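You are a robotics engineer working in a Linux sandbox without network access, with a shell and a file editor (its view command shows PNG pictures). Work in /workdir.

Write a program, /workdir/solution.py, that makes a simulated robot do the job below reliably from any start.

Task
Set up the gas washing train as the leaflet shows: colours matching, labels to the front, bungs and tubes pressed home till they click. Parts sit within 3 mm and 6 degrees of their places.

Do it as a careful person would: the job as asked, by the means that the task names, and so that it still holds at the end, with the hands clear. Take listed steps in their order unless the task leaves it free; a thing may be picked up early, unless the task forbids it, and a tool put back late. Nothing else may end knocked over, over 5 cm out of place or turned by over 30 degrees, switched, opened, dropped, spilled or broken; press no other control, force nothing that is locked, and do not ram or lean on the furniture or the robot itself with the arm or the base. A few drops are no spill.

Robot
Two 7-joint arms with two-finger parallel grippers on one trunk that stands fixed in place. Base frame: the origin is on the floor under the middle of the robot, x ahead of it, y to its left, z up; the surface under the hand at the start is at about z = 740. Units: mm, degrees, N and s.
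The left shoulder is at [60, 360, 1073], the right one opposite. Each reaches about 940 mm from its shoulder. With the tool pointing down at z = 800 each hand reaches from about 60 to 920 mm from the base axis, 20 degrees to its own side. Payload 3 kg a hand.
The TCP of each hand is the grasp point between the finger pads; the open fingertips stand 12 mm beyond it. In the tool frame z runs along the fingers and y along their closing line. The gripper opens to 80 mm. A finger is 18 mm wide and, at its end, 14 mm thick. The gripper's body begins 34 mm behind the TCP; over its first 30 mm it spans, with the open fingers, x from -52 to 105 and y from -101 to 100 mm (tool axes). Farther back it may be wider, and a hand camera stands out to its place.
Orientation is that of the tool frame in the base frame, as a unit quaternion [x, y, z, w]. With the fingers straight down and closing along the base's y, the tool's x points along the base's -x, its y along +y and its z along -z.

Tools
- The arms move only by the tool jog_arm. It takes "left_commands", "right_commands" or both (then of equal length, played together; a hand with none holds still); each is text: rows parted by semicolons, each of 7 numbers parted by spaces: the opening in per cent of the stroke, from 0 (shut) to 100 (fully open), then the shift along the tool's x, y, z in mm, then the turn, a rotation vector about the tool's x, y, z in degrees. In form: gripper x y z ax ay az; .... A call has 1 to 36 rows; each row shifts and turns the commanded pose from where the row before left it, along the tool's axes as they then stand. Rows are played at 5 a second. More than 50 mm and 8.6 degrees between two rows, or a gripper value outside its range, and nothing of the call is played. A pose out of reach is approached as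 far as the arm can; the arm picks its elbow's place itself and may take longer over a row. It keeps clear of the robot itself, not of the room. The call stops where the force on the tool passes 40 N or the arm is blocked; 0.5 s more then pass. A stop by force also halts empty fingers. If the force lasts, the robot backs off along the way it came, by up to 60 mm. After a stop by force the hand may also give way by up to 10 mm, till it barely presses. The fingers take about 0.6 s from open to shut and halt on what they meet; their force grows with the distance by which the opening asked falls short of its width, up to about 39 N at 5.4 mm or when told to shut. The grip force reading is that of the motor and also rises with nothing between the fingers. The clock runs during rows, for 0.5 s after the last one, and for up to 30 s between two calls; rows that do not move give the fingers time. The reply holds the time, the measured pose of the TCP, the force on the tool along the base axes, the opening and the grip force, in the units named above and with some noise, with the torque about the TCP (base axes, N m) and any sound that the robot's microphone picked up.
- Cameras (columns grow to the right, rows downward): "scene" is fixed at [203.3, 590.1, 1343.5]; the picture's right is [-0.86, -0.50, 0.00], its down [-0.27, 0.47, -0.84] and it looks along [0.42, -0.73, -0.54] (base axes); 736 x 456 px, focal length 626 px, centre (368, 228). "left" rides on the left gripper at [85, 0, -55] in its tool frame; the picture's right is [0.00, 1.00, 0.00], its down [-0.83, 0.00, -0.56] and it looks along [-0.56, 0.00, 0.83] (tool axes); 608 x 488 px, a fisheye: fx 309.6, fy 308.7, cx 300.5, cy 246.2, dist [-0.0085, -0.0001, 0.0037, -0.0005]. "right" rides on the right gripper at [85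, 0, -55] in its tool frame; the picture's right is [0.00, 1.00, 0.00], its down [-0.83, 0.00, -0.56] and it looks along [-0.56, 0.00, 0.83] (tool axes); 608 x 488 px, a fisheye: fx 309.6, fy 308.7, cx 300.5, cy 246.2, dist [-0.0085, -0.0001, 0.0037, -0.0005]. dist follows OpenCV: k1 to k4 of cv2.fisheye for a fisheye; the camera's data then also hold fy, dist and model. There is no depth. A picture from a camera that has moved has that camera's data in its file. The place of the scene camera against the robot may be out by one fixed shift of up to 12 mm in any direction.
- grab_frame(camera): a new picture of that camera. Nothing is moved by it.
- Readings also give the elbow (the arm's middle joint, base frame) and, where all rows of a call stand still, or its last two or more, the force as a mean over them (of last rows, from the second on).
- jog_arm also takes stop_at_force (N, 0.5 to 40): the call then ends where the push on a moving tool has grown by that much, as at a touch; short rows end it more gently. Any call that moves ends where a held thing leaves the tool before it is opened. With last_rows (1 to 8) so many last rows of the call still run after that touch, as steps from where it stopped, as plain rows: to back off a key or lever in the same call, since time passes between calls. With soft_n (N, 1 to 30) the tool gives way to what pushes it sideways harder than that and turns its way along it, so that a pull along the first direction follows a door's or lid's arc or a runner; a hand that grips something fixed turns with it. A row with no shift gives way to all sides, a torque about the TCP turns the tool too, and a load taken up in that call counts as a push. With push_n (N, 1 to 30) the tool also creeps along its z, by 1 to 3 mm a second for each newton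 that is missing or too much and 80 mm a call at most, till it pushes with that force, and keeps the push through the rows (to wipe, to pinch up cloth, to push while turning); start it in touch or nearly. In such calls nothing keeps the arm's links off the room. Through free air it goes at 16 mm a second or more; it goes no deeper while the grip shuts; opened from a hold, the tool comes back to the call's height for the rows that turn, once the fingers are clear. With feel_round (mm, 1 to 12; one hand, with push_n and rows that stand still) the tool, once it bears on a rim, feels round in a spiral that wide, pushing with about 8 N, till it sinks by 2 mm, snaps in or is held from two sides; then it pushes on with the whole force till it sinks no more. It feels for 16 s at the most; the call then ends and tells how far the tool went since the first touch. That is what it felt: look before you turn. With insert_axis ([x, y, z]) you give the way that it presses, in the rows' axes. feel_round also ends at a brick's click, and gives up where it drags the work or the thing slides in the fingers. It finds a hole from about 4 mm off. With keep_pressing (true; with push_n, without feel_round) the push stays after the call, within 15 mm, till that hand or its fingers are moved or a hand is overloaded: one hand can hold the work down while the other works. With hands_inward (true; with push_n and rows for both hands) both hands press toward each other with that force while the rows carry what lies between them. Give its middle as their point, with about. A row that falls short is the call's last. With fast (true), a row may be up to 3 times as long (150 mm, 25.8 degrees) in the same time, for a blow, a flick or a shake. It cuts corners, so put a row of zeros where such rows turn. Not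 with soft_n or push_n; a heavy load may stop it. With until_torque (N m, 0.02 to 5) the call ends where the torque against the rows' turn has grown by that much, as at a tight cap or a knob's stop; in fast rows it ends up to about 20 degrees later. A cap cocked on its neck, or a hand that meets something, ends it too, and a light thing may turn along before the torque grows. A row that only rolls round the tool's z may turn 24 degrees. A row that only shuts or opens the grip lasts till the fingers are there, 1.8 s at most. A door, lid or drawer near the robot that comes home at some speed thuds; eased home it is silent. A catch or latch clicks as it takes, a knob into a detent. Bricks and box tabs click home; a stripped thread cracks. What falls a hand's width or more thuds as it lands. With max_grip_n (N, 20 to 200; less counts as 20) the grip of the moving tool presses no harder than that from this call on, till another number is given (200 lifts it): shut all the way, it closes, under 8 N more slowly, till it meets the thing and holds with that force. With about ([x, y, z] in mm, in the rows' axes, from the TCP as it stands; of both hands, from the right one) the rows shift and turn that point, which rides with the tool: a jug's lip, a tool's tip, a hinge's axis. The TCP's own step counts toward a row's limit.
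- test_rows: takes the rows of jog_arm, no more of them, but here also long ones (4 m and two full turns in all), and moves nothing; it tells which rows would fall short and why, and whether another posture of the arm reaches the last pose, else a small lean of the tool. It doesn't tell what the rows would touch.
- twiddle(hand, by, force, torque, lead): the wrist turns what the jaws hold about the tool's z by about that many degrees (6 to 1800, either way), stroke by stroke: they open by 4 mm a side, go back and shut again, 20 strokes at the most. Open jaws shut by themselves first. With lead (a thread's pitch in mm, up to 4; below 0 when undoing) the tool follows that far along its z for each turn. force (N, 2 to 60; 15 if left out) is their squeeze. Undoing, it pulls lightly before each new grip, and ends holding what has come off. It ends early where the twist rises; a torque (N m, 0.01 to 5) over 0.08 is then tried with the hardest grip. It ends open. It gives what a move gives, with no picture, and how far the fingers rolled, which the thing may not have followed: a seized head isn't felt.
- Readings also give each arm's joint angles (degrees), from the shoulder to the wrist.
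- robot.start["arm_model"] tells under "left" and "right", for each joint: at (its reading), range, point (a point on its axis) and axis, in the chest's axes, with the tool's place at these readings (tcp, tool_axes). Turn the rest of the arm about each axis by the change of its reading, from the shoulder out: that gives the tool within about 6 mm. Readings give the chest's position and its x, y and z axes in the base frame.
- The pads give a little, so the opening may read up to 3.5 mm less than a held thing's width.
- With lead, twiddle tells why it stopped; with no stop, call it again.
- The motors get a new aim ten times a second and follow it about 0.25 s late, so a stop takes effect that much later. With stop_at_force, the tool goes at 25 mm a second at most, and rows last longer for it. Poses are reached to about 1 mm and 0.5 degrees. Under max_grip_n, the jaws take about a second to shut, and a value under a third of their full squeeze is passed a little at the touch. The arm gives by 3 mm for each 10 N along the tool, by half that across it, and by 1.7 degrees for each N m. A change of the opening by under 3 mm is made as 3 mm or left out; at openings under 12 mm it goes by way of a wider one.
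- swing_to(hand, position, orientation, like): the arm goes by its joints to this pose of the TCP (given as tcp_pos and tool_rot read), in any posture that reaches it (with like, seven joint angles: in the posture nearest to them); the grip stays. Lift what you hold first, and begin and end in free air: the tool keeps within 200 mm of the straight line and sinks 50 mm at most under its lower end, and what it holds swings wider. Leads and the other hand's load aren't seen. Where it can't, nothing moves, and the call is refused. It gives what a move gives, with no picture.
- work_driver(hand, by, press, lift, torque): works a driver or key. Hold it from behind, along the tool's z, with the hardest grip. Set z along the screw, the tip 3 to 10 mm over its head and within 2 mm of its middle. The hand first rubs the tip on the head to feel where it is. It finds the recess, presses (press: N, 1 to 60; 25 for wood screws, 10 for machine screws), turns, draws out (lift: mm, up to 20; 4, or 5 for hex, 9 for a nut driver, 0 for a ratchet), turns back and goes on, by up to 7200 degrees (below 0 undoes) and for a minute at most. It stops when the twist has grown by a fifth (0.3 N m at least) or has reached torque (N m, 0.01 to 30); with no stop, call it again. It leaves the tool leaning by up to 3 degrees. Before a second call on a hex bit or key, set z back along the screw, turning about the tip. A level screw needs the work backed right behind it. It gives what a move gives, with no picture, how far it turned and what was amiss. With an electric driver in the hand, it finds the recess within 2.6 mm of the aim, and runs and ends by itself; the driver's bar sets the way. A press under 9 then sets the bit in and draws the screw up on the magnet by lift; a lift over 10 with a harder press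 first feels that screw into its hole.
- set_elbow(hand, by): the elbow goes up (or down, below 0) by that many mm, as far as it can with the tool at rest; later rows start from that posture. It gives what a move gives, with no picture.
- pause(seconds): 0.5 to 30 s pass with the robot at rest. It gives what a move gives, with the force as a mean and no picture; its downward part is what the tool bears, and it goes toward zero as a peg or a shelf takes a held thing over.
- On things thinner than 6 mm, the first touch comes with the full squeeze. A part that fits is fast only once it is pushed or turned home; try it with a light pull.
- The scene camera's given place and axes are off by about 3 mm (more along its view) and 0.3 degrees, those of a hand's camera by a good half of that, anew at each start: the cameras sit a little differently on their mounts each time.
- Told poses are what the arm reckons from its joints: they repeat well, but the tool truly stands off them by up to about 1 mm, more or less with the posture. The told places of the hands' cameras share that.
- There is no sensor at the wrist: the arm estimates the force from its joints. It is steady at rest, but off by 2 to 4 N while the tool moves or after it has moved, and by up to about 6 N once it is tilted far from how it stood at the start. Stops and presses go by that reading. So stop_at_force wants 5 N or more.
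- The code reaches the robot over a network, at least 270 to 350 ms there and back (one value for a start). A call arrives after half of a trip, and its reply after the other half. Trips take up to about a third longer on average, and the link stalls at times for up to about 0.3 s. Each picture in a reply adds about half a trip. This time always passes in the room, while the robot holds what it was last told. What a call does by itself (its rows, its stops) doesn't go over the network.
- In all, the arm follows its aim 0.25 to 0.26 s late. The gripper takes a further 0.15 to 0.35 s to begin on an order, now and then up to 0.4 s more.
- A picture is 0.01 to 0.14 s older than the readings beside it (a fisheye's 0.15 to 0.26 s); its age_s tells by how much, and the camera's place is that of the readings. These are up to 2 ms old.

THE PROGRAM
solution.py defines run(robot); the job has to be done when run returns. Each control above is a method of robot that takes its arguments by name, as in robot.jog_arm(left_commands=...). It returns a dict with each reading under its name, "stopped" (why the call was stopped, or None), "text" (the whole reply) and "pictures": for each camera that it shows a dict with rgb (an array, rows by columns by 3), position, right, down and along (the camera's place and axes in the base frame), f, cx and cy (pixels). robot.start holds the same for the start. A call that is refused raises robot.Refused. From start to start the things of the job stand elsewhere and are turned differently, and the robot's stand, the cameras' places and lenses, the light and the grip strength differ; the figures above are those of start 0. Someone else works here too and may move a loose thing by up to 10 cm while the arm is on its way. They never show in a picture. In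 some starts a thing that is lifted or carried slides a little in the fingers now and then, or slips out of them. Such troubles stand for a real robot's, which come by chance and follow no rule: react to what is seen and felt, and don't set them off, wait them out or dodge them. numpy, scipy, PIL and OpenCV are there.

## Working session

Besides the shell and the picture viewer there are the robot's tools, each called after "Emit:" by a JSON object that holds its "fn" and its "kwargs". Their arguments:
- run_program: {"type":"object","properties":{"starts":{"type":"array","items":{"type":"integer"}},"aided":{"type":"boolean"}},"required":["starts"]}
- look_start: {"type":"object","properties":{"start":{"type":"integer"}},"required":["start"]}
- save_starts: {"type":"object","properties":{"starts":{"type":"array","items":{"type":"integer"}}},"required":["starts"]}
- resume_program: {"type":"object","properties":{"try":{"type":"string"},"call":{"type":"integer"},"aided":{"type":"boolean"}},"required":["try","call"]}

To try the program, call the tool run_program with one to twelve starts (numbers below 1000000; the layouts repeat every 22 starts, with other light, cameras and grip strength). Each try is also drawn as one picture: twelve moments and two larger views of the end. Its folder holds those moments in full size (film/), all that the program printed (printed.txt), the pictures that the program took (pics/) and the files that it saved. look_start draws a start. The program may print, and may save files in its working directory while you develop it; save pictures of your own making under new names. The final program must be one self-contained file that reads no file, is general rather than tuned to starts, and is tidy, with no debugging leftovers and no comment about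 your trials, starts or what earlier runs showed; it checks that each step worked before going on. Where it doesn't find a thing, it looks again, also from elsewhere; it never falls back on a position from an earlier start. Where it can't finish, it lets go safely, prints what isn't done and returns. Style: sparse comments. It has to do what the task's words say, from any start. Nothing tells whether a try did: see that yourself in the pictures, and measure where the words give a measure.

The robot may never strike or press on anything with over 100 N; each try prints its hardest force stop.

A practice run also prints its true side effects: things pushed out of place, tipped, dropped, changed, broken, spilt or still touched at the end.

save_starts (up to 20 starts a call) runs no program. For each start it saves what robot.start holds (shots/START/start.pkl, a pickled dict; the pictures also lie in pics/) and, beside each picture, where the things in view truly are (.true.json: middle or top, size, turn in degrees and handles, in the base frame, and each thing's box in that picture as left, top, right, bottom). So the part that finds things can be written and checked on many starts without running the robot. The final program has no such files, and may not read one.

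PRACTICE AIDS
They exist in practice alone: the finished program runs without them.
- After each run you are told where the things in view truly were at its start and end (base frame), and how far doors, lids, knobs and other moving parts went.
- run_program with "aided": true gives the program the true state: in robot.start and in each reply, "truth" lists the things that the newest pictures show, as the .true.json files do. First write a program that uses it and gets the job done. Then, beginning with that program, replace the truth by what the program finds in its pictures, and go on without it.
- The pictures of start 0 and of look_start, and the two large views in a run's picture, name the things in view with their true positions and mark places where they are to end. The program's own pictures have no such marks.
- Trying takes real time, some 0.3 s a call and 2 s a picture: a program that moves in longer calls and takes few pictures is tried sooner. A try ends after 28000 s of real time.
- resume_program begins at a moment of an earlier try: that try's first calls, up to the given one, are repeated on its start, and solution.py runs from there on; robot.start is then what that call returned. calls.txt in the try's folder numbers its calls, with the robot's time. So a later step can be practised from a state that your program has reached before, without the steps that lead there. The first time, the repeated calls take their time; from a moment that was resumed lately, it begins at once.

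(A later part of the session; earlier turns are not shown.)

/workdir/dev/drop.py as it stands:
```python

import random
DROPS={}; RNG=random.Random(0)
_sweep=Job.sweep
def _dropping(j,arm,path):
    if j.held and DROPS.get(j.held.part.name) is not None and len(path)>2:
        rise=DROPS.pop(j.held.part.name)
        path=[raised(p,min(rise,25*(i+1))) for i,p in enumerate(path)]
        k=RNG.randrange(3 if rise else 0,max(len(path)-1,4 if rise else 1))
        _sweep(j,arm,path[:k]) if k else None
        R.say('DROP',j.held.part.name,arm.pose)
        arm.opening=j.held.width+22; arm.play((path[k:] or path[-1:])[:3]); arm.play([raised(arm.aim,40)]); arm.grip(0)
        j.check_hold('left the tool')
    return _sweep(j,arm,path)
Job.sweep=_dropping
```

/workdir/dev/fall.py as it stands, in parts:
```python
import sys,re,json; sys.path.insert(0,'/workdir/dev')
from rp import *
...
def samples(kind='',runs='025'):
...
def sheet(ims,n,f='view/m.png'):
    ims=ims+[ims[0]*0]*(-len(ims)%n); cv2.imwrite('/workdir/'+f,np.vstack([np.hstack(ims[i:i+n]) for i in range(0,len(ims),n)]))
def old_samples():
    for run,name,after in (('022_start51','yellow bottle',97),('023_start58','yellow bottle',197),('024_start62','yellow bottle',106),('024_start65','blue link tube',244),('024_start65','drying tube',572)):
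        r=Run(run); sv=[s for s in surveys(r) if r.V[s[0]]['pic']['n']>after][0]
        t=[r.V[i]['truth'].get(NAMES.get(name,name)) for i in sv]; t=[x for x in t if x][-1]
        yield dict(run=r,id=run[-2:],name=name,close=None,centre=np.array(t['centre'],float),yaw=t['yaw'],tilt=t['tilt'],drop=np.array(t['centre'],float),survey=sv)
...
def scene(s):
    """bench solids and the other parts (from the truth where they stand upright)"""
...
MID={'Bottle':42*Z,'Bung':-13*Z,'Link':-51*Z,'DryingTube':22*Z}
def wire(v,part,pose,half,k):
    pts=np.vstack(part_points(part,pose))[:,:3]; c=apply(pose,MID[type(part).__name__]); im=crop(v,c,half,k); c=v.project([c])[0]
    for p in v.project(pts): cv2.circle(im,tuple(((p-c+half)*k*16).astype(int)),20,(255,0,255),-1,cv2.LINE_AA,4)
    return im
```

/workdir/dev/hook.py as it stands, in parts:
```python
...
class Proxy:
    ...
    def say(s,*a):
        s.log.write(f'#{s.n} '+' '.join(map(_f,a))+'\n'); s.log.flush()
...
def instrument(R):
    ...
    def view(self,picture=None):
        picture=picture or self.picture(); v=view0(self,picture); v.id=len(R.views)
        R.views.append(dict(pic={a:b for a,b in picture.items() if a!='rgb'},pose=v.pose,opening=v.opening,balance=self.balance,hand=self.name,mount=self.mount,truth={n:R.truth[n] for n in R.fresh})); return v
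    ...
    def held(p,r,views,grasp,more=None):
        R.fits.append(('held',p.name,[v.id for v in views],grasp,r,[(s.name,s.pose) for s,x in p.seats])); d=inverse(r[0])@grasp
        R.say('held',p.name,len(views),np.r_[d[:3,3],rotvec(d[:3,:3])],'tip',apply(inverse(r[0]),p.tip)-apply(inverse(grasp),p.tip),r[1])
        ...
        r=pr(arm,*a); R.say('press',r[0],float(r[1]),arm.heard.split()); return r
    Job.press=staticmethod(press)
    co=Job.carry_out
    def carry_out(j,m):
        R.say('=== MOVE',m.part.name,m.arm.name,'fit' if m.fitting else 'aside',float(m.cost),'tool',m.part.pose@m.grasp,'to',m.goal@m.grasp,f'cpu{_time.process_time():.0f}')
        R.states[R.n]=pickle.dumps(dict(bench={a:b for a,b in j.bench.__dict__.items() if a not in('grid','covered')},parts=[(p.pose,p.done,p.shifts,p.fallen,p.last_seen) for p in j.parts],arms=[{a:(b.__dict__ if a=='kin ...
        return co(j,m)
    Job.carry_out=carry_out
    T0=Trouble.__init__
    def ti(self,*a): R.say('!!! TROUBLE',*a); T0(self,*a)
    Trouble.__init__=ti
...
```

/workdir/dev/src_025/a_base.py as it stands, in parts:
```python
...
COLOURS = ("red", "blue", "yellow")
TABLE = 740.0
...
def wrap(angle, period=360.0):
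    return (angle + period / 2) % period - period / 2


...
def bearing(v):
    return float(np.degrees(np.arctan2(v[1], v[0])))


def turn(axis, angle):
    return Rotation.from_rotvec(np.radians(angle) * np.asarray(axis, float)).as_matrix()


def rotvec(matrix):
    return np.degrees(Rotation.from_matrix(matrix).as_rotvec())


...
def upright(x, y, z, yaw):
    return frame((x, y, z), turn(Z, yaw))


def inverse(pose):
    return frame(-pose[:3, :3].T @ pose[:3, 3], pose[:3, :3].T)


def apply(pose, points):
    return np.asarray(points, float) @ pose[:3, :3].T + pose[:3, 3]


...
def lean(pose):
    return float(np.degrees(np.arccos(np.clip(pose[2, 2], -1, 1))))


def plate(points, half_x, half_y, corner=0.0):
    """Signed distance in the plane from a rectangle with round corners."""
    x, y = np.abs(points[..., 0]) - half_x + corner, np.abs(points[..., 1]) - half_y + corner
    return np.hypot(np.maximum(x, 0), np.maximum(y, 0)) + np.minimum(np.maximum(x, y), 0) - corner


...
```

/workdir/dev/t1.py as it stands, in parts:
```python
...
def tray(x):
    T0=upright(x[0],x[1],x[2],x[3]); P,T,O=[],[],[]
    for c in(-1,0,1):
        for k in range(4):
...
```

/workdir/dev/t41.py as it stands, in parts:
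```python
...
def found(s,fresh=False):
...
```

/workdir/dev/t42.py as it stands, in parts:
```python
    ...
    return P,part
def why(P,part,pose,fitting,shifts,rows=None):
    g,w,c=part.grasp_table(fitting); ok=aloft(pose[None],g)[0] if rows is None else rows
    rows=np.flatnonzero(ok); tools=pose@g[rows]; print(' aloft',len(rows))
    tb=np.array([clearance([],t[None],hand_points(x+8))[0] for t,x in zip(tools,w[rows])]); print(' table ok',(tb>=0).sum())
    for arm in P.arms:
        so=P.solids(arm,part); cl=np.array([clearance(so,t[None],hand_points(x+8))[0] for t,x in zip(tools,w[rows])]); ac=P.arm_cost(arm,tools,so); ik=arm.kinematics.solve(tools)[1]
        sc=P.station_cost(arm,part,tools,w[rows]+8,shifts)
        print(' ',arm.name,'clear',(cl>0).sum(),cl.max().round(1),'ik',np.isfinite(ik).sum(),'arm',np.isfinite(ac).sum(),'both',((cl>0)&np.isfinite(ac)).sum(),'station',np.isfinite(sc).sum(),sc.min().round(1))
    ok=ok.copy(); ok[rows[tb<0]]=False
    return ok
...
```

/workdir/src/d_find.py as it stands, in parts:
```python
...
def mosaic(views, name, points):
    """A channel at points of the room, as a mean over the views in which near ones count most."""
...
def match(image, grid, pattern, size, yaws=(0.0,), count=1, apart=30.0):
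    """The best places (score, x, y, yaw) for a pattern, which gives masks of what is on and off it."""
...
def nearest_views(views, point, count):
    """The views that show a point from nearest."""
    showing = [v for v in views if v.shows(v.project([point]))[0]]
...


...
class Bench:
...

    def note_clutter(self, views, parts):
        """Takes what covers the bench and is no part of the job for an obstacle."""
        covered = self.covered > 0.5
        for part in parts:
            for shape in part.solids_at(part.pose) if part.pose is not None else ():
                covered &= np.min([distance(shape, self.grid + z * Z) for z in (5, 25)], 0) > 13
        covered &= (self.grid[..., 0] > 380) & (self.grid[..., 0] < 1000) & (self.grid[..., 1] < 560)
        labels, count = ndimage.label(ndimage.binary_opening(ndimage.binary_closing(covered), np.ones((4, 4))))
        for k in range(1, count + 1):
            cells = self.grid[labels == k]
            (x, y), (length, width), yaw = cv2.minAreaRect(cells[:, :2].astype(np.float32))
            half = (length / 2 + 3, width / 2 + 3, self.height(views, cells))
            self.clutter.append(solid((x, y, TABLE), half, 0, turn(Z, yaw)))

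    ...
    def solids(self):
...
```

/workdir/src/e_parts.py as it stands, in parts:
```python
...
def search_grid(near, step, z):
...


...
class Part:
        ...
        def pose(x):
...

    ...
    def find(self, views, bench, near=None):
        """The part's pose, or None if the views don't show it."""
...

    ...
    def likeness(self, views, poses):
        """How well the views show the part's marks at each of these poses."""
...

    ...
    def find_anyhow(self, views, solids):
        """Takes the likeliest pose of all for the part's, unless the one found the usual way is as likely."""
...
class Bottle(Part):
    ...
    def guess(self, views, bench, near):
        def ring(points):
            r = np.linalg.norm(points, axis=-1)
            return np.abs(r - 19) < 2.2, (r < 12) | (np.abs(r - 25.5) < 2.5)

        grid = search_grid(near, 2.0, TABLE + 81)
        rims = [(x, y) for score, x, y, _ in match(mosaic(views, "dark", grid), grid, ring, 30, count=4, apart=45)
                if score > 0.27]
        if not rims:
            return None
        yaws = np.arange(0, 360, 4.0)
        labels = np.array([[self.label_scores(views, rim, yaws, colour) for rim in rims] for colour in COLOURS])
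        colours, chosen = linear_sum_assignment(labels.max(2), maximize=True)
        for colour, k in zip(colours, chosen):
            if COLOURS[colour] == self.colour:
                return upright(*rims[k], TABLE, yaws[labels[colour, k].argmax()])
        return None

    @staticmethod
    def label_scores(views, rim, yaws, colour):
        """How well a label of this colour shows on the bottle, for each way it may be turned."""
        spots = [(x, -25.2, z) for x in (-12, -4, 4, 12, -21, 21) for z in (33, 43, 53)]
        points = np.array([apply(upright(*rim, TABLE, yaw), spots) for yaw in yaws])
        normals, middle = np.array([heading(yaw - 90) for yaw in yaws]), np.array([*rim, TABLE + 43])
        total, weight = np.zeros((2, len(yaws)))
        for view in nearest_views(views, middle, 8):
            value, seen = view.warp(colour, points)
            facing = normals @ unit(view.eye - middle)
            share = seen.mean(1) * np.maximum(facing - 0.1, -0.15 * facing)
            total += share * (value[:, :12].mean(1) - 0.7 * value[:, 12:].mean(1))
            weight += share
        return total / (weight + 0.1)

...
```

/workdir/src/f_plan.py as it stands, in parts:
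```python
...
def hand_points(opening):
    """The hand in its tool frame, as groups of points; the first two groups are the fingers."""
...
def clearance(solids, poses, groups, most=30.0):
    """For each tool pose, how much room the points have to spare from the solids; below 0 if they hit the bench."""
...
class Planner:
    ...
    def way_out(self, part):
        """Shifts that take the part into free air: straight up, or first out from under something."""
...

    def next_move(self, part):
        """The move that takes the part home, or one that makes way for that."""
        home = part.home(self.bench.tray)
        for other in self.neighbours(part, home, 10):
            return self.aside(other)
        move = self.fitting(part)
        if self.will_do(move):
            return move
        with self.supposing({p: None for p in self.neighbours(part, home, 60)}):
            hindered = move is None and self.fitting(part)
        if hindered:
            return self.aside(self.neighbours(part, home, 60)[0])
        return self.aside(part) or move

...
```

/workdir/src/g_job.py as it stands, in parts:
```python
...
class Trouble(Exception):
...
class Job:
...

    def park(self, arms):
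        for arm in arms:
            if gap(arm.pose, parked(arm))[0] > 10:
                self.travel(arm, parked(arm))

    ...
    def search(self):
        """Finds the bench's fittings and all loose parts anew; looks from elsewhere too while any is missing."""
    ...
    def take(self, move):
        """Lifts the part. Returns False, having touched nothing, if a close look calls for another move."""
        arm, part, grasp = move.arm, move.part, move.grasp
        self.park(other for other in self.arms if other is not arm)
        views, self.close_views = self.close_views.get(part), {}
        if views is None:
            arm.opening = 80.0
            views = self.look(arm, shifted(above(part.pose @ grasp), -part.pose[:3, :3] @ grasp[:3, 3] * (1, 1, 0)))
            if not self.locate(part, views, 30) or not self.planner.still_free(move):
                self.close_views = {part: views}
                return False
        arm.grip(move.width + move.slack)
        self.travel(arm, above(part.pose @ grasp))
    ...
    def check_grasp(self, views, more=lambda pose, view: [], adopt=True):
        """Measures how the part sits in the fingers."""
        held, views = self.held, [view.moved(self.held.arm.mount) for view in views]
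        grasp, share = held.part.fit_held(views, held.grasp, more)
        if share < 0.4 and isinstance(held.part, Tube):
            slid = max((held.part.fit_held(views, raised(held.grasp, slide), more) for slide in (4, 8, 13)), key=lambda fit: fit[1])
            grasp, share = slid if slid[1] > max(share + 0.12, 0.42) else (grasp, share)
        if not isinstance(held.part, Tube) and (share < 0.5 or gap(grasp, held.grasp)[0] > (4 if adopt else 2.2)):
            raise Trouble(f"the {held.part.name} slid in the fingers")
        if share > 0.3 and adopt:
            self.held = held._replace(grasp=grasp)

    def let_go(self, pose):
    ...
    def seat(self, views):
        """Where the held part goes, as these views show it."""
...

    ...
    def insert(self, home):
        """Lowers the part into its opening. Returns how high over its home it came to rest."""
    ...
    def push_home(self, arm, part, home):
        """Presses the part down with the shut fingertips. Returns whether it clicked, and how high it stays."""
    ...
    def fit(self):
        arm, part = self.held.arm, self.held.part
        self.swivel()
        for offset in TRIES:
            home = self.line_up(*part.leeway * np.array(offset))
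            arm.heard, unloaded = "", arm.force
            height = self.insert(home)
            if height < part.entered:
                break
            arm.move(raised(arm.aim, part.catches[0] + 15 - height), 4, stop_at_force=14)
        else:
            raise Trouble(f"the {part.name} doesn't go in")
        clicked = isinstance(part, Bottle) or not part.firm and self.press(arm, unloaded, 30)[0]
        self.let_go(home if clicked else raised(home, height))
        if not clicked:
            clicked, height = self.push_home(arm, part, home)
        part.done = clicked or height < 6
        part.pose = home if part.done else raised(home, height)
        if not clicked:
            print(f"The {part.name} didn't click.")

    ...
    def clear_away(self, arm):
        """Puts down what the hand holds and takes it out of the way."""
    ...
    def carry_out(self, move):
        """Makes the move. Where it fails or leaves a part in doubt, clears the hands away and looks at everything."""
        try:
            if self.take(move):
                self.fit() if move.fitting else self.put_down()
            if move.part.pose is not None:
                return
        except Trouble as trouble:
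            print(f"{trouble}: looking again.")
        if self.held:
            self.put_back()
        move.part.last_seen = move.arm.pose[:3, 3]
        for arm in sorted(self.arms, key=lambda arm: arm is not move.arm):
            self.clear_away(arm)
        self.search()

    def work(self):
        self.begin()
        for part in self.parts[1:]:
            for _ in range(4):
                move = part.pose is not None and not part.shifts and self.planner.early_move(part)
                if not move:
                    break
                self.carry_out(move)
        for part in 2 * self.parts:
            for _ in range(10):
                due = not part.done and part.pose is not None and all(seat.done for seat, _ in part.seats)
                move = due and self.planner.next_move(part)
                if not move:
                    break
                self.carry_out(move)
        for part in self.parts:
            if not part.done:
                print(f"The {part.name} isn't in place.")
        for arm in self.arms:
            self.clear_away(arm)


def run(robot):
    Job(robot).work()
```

```bash
cd /workdir && python3 - <<'P'
s=open('src/e_parts.py').read()
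old=s[s.index("        grid = search_grid(near, 2.0, TABLE + 81)"):s.index("    @staticmethod\n    def label_scores")]
new='''        found, feet = [], []
        for z, around in ((0, near), (6, bench.tray[:, 3]), (23, bench.tray[:, 3])):
            grid = search_grid(around, 2.0, TABLE + z + 81)
            found += [(score, x, y, TABLE + z) for score, x, y, _ in
                      match(mosaic(views, "dark", grid), grid, ring, 30, count=4, apart=45) if score > 0.27]
        for _, *foot in sorted(found, reverse=True):
            if bench.bears(foot) and len(feet) < 4 and all(np.linalg.norm(foot - other) > 45 for other in feet):
                feet.append(np.array(foot))
        if not feet:
            return None
        yaws = np.arange(0, 360, 4.0)
        labels = np.array([[self.label_scores(views, foot, yaws, colour) for foot in feet] for colour in COLOURS])
        for colour, k in zip(*linear_sum_assignment(labels.max(2), maximize=True)):
            if COLOURS[colour] == self.colour:
                return upright(*feet[k], yaws[labels[colour, k].argmax()])
        return None

'''
s=s.replace(old,new)
s=s.replace("def label_scores(views, rim, yaws, colour):","def label_scores(views, foot, yaws, colour):")
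s=s.replace("apply(upright(*rim, TABLE, yaw), spots)","apply(upright(*foot, yaw), spots)")
s=s.replace("np.array([*rim, TABLE + 43])","foot + 43 * Z")
open('src/e_parts.py','w').write(s)
s=open('src/d_find.py').read()
s=s.replace('''    def note_clutter(self''','''    def bears(self, foot):
        """Whether a bottle could stand with its foot here: on the bench, on the tray or in a pocket."""
        x, y, z = apply(inverse(self.tray), foot)
        outside = plate(np.array([x, y]), 135, 40)
        return outside > 15 if z < 3 else outside < 3 and (z > 15 or np.hypot(wrap(x, 90), y) < 4)

    def note_clutter(self''')
open('src/d_find.py','w').write(s)
P
cat > dev/t45.py <<'P'
import sys,time; sys.path.insert(0,'/workdir/dev')
from fall import *
for kind in sys.argv[1:]:
  for s in list(samples(kind))+[s for s in old_samples() if kind in s['name']]:
    P,part,vs=scene(s); part.last_seen=s['centre'] if s['drop'] is None else s['drop']; m=MID[type(part).__name__]
    def d(): return 'None' if part.pose is None else f"d{np.round(apply(part.pose,m)-s['centre']).astype(int).tolist()} l{lean(part.pose):.0f} y{wrap(bearing(part.pose[:,0])-s['yaw']):.0f}"
    part.pose=part.find(vs,P.bench); a=d()
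    if part.pose is not None: a+=f" lk{part.likeness(nearest_views(vs,apply(part.pose,part.anchor),5),part.pose[None])[0]:.2f}"
    part.find_anyhow(vs,P.solids(None,part))
    print(s['id'],s['name'][:9],f"z{s['centre'][2]:.0f} l{s['tilt']:.0f}",a,'=>',(d()+f" lk{part.likeness(nearest_views(vs,apply(part.pose,part.anchor),5),part.pose[None])[0]:.2f}") if part.fallen else 'same',flush=True)
P
export OMP_NUM_THREADS=1 OPENBLAS_NUM_THREADS=1; timeout 550 python3 dev/t45.py bottle; tail -n +9 /tmp/t12.txt
```

```text
66 blue bott z782 l0 d[0, -1, 0] l0 y-0 lk0.78 => same
66 yellow bo z806 l0 d[0, -1, -1] l0 y0 lk0.73 => same
68 blue bott z782 l0 d[0, 0, 0] l0 y1 lk0.52 => same
68 yellow bo z806 l0 d[-2, -1, -1] l0 y1 lk0.81 => same
72 blue bott z806 l0 d[0, 0, -1] l0 y6 lk0.41 => same
75 yellow bo z765 l90 None => d[0, 0, 0] l90 y152 lk0.72
76 blue bott z782 l0 d[0, 0, 0] l0 y-0 lk0.99 => same
76 yellow bo z782 l0 d[0, 1, 0] l0 y2 lk0.55 => same
77 blue bott z782 l0 d[0, 1, 0] l0 y0 lk0.59 => same
77 yellow bo z765 l90 None => d[-2, -1, 0] l90 y-88 lk0.76
79 blue bott z782 l0 d[0, -1, 0] l0 y-1 lk0.89 => same
79 yellow bo z765 l90 None => d[0, -1, 0] l90 y-1 lk1.14
51 yellow bo z765 l90 None => d[1, -2, 0] l90 y-165 lk0.66
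58 yellow bo z765 l90 None => d[0, -2, 0] l90 y112 lk0.56
62 yellow bo z765 l90 None => d[-1, 0, 0] l90 y159 lk0.79
 8 <Fun L6 -21/0 s60 w35>570,310> | <rBo R3 -173/18>430,70> R0.0 L3.2 L4.7 L1.6 R1.5 R1.9 R0.6 R0.0 L0.3[0/42>150/43] L0.0 t56
 9 <Fun L2 -48/7 s37 w35>430,30> | R5.3 <bBo L4 13/0>670,330> L3.2 <yBo L4 -2/0>430,-170> L3.2 L1.6 R1.5 R1.8 L3.7 R3.7 L0.6[-60/42>-150/43] L1.0 t52
10 <Fun L5 26/0 s60 w35>430,-10> | R0.0 L3.2 L3.2 L1.6 R1.5 R1.7 R0.8 R0.0 L0.6[-90/42>150/43] L0.0 t46
11 | R0.1 <bBo L4 -41/0>630,310> L3.2 <yBo R4 22/0>790,-330> R3.2 L1.8 R1.8 R1.5 R0.5 R0.0 <Fun L5 -68/29 s43 w35>470,350> L0.3[-30/42>150/43] L0.0 t75
12 | R0.0 L4.4 <yBo L4 -118/0>430,-150> L3.2 L1.6 R1.5 R1.6 R1.4 R0.0 <Fun L5 4/8 s60 w35>430,-190> R1.2[90/42>150/43] L0.0 t73
13 | L0.0 L3.4 R3.2 L1.7 L1.6 R1.5 R0.0 R0.0 R2.1[-96/42>150/43] L0.0 t61
14 | R0.0 <bBo L5 -17/6>430,-110> L3.2 R3.2 L1.8 R1.7 L1.8 R2.5 R0.0 R3.0[-113/42>135/43] L0.0 t64
```

```bash
cd /workdir && python3 - <<'P'
s=open('src/g_job.py').read()
s=s.replace('''        if share > 0.3 and adopt:
            self.held = held._replace(grasp=grasp)
''','''        if not adopt:
            grasp = upright(0, 0, 0, rotvec((grasp @ inverse(held.grasp))[:3, :3])[2] / 2) @ held.grasp
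        if share > 0.3:
            self.held = held._replace(grasp=grasp)
''')
s=s.replace('''        """Measures how the part sits in the fingers."""''','''        """Measures how the part sits in the fingers. A measure that isn't adopted only helps with the part's turn."""''')
s=s.replace('''        if not clicked:
            clicked, height = self.push_home(arm, part, home)
        part.done''','''        for pusher in self.beginning_with(arm) if not clicked else ():
            try:
                clicked, height = self.push_home(pusher, part, home)
                break
            except Trouble:
                self.clear_away(pusher)
        part.done''')
s=s.replace('''    def park(self, arms):''','''    def beginning_with(self, arm):
        return sorted(self.arms, key=lambda other: other is not arm)

    def park(self, arms):''')
s=s.replace("        self.park(other for other in self.arms if other is not arm)\n","        self.park(self.beginning_with(arm)[1:])\n")
s=s.replace("        for arm in sorted(self.arms, key=lambda arm: arm is not move.arm):\n","        for arm in self.beginning_with(move.arm):\n")
old=s[s.index("        for part in 2 * self.parts:"):]
new='''        for part in 2 * self.parts:
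            if part.done or not all(seat.done for seat, _ in part.seats):
                continue
            for _ in range(10):
                move = not part.done and self.next_move(part)
                if not move:
                    break
                self.carry_out(move)

    def end(self):
        for part in self.parts:
            if not part.done:
                print(f"The {part.name} isn't in place.")
        for arm in self.beginning_with(self.held and self.held.arm) if self.planner else ():
            self.clear_away(arm)


def run(robot):
    job = Job(robot)
    try:
        job.work()
    except Exception as error:  # whatever went wrong, nothing is to stay in the hands
        print(f"Can't go on: {error!r}")
    job.end()
'''
s=s.replace(old,new)
s=s.replace('''    def work(self):''','''    def next_move(self, part):
        """The next move for the part; if there is none, looks for it and all else once more, however it may lie."""
        move = part.pose is not None and self.planner.next_move(part)
        if not move:
            if part.pose is not None:
                part.last_seen = part.pose[:3, 3]
            for arm in self.arms:
                self.clear_away(arm)
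            self.search()
            move = part.pose is not None and self.planner.next_move(part)
        return move

    def work(self):''')
open('src/g_job.py','w').write(s)
s=open('dev/hook.py').read()
s=s.replace("    T0=Trouble.__init__","""    w0=Job.work
    def work(j):
        try: w0(j)
        except Exception as e:
            R.say(traceback.format_exc())
            if type(e).__name__=='_Stop': j.end=lambda: None
            raise
    Job.work=work
    T0=Trouble.__init__""")
open('dev/hook.py','w').write(s)
P
cat > dev/t46.py <<'P'
import sys; sys.path.insert(0,'/workdir/dev')
from t42 import *
ims=[]
for s in list(samples('link'))+[s for s in old_samples() if 'link' in s['name']]:
    if 70<s['tilt']<110 and s['centre'][2]<752: continue
    P,part,s0,sc=found(s); part.fallen=True
    for p in P.parts[:P.parts.index(part)]: p.pose=P.bench.tray@p.place; p.done=True
    print(s['id'],s['name'],s['centre'],s['tilt'],'drop',s['drop'],'rack',P.bench.rack[:2,3].round(),'tray',P.bench.tray[:2,3].round(),'sleeve',part.pose[:3,3].round(),'x',part.pose[:3,0].round(2),'z',part.pose[:3,2].round(2),len(P.way_out(part)))
    why(P,part,part.pose,False,P.way_out(part))
    ims.append(wire(s['run'].view(s['close'][0]),part,part.pose,130,1.3))
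sheet(ims,3)
P
export OMP_NUM_THREADS=1 OPENBLAS_NUM_THREADS=1; timeout 550 python3 dev/t46.py; tail -n +16 /tmp/t12.txt
```

```text
15 | R1.7 L3.2 <yBo L4 66/0>430,-110> L3.2 L1.5 R1.5 R1.9 R0.6 R0.0 <Fun R1 -179/0 s30 w35>590,-330> R0.7[0/42>150/43] L0.0 t103
16 <rBu L2 5/0>730,350> | L0.0 <bBo L5 -11/6>430,130> R3.2 L3.5 L1.5 R1.5 R3.4 R2.8 R0.0 <Fun R4 -74/18 s13 w35>430,-210> L0.9[30/42>-180/43] L0.0 t83
17 <Dry L6 -90/45 s0 w18>430,370> | R0.0 <bBo L4 84/0>470,-10> R3.2 R3.2 L1.5 R2.0 R1.8 L1.5 R0.0 <Fun L9 176/29 s51 w35>470,-10> L0.7[-90/42>-180/43] L5.8 t138
18 | R0.0 L3.2 L3.3 L2.9 R1.7 L1.6 R2.6 R0.0 <Fun L0 -98/0 s0 w31>550,350> L0.3[0/42>165/43] L0.0 t50
19 | R1.6 <bBo L4 -79/0>570,190> L3.2 <yBo R4 -32/0>730,-330> R3.2 L1.7 R1.7 R1.8 R0.0 R0.0 L2.4[-87/38>180/47] L0.0 t54
20 <Fun R10 34/8 s8 w6>470,310> | R0.0 L3.2 <yBo L6 164/12>470,-10> L3.2 L1.5 R1.7 R1.5 R2.4 R0.0 L0.3[0/42>-180/43] L0.0 t53
21 | R0.0 L3.2 L3.3 L1.5 R1.5 R1.7 L3.8 R0.5 <Fun R1 11/0 s0 w31>470,70> L0.6[-90/42>-180/43] L0.0 t58
```

```bash
cd /workdir && sed -i "s/    if 70<s\['tilt'\]<110 and s\['centre'\]\[2\]<752: continue/    if s['centre'][2]<750: continue/" dev/t46.py; grep -h "CLOSE.*link" runs/025*/log.txt | cut -c1-90; export OMP_NUM_THREADS=1 OPENBLAS_NUM_THREADS=1; timeout 550 python3 dev/t46.py; echo rc $?
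```

```text
#384 CLOSE blue link tube [94, 95] T[726, 403, 745] y0 l88
#388 CLOSE yellow link tube [96, 97] T[761, 221, 784] y100 l139
#342 CLOSE blue link tube [79, 80] T[786, 310, 745] y138 l88
#346 CLOSE yellow link tube [81, 82] T[754, 132, 747] y98 l90
#351 CLOSE blue link tube [76, 77] T[726, 297, 745] y152 l88
#346 CLOSE blue link tube [76, 77] T[555, 238, 745] y99 l88
#350 CLOSE yellow link tube [78, 79] T[712, 103, 790] y109 l150
#498 CLOSE blue link tube [74, 75] T[652, 314, 745] y161 l88
#502 CLOSE yellow link tube [76, 77] T[721, 79, 745] y133 l88
#336 CLOSE blue link tube [76, 77] T[657, 294, 745] y-176 l88
#340 CLOSE yellow link tube [78, 79] T[668, 259, 749] y-175 l91
rc 124
```

```bash
cd /workdir && cat > dev/inject.py <<'P'

_begin0=Job.begin
def _begin1(j):
    st=j.arms[0].robot.start; RNG.seed(int(st['left_tcp_pos'][0]*10+st['right_tcp_pos'][1]*10))
    if RNG.random()<0.7:
        n=RNG.choice(['blue bottle','yellow bottle','red bottle','red bung','blue bung','yellow bung'])
        DROPS[n]=RNG.choice([30,70]) if 'bottle' in n else 0
    DROPS[RNG.choice(['blue link tube','yellow link tube','drying tube','thistle funnel'])]=0
    R.say('DROPS',DROPS); _begin0(j)
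Job.begin=_begin1
P
python3 - <<'P'
s=open('/workdir/dev/t42.py').read()
s=s.replace("tb=np.array([clearance([],t[None],hand_points(x+8))[0] for t,x in zip(tools,w[rows])])","tb=clr([],tools,w[rows])").replace("cl=np.array([clearance(so,t[None],hand_points(x+8))[0] for t,x in zip(tools,w[rows])])","cl=clr(so,tools,w[rows])")
s=s.replace("def why(","""def clr(so,tools,w):
    o=np.zeros(len(tools))
    for x in set(w): o[w==x]=clearance(so,tools[w==x],hand_points(x+8))
    return o
def why(""")
open('/workdir/dev/t42.py','w').write(s)
P
./build dev/hook.py dev/drop.py dev/inject.py; export OMP_NUM_THREADS=1 OPENBLAS_NUM_THREADS=1; (python3 -u dev/t46.py > /tmp/t46.txt 2>&1 &)
```

```text
2191 solution.py
```

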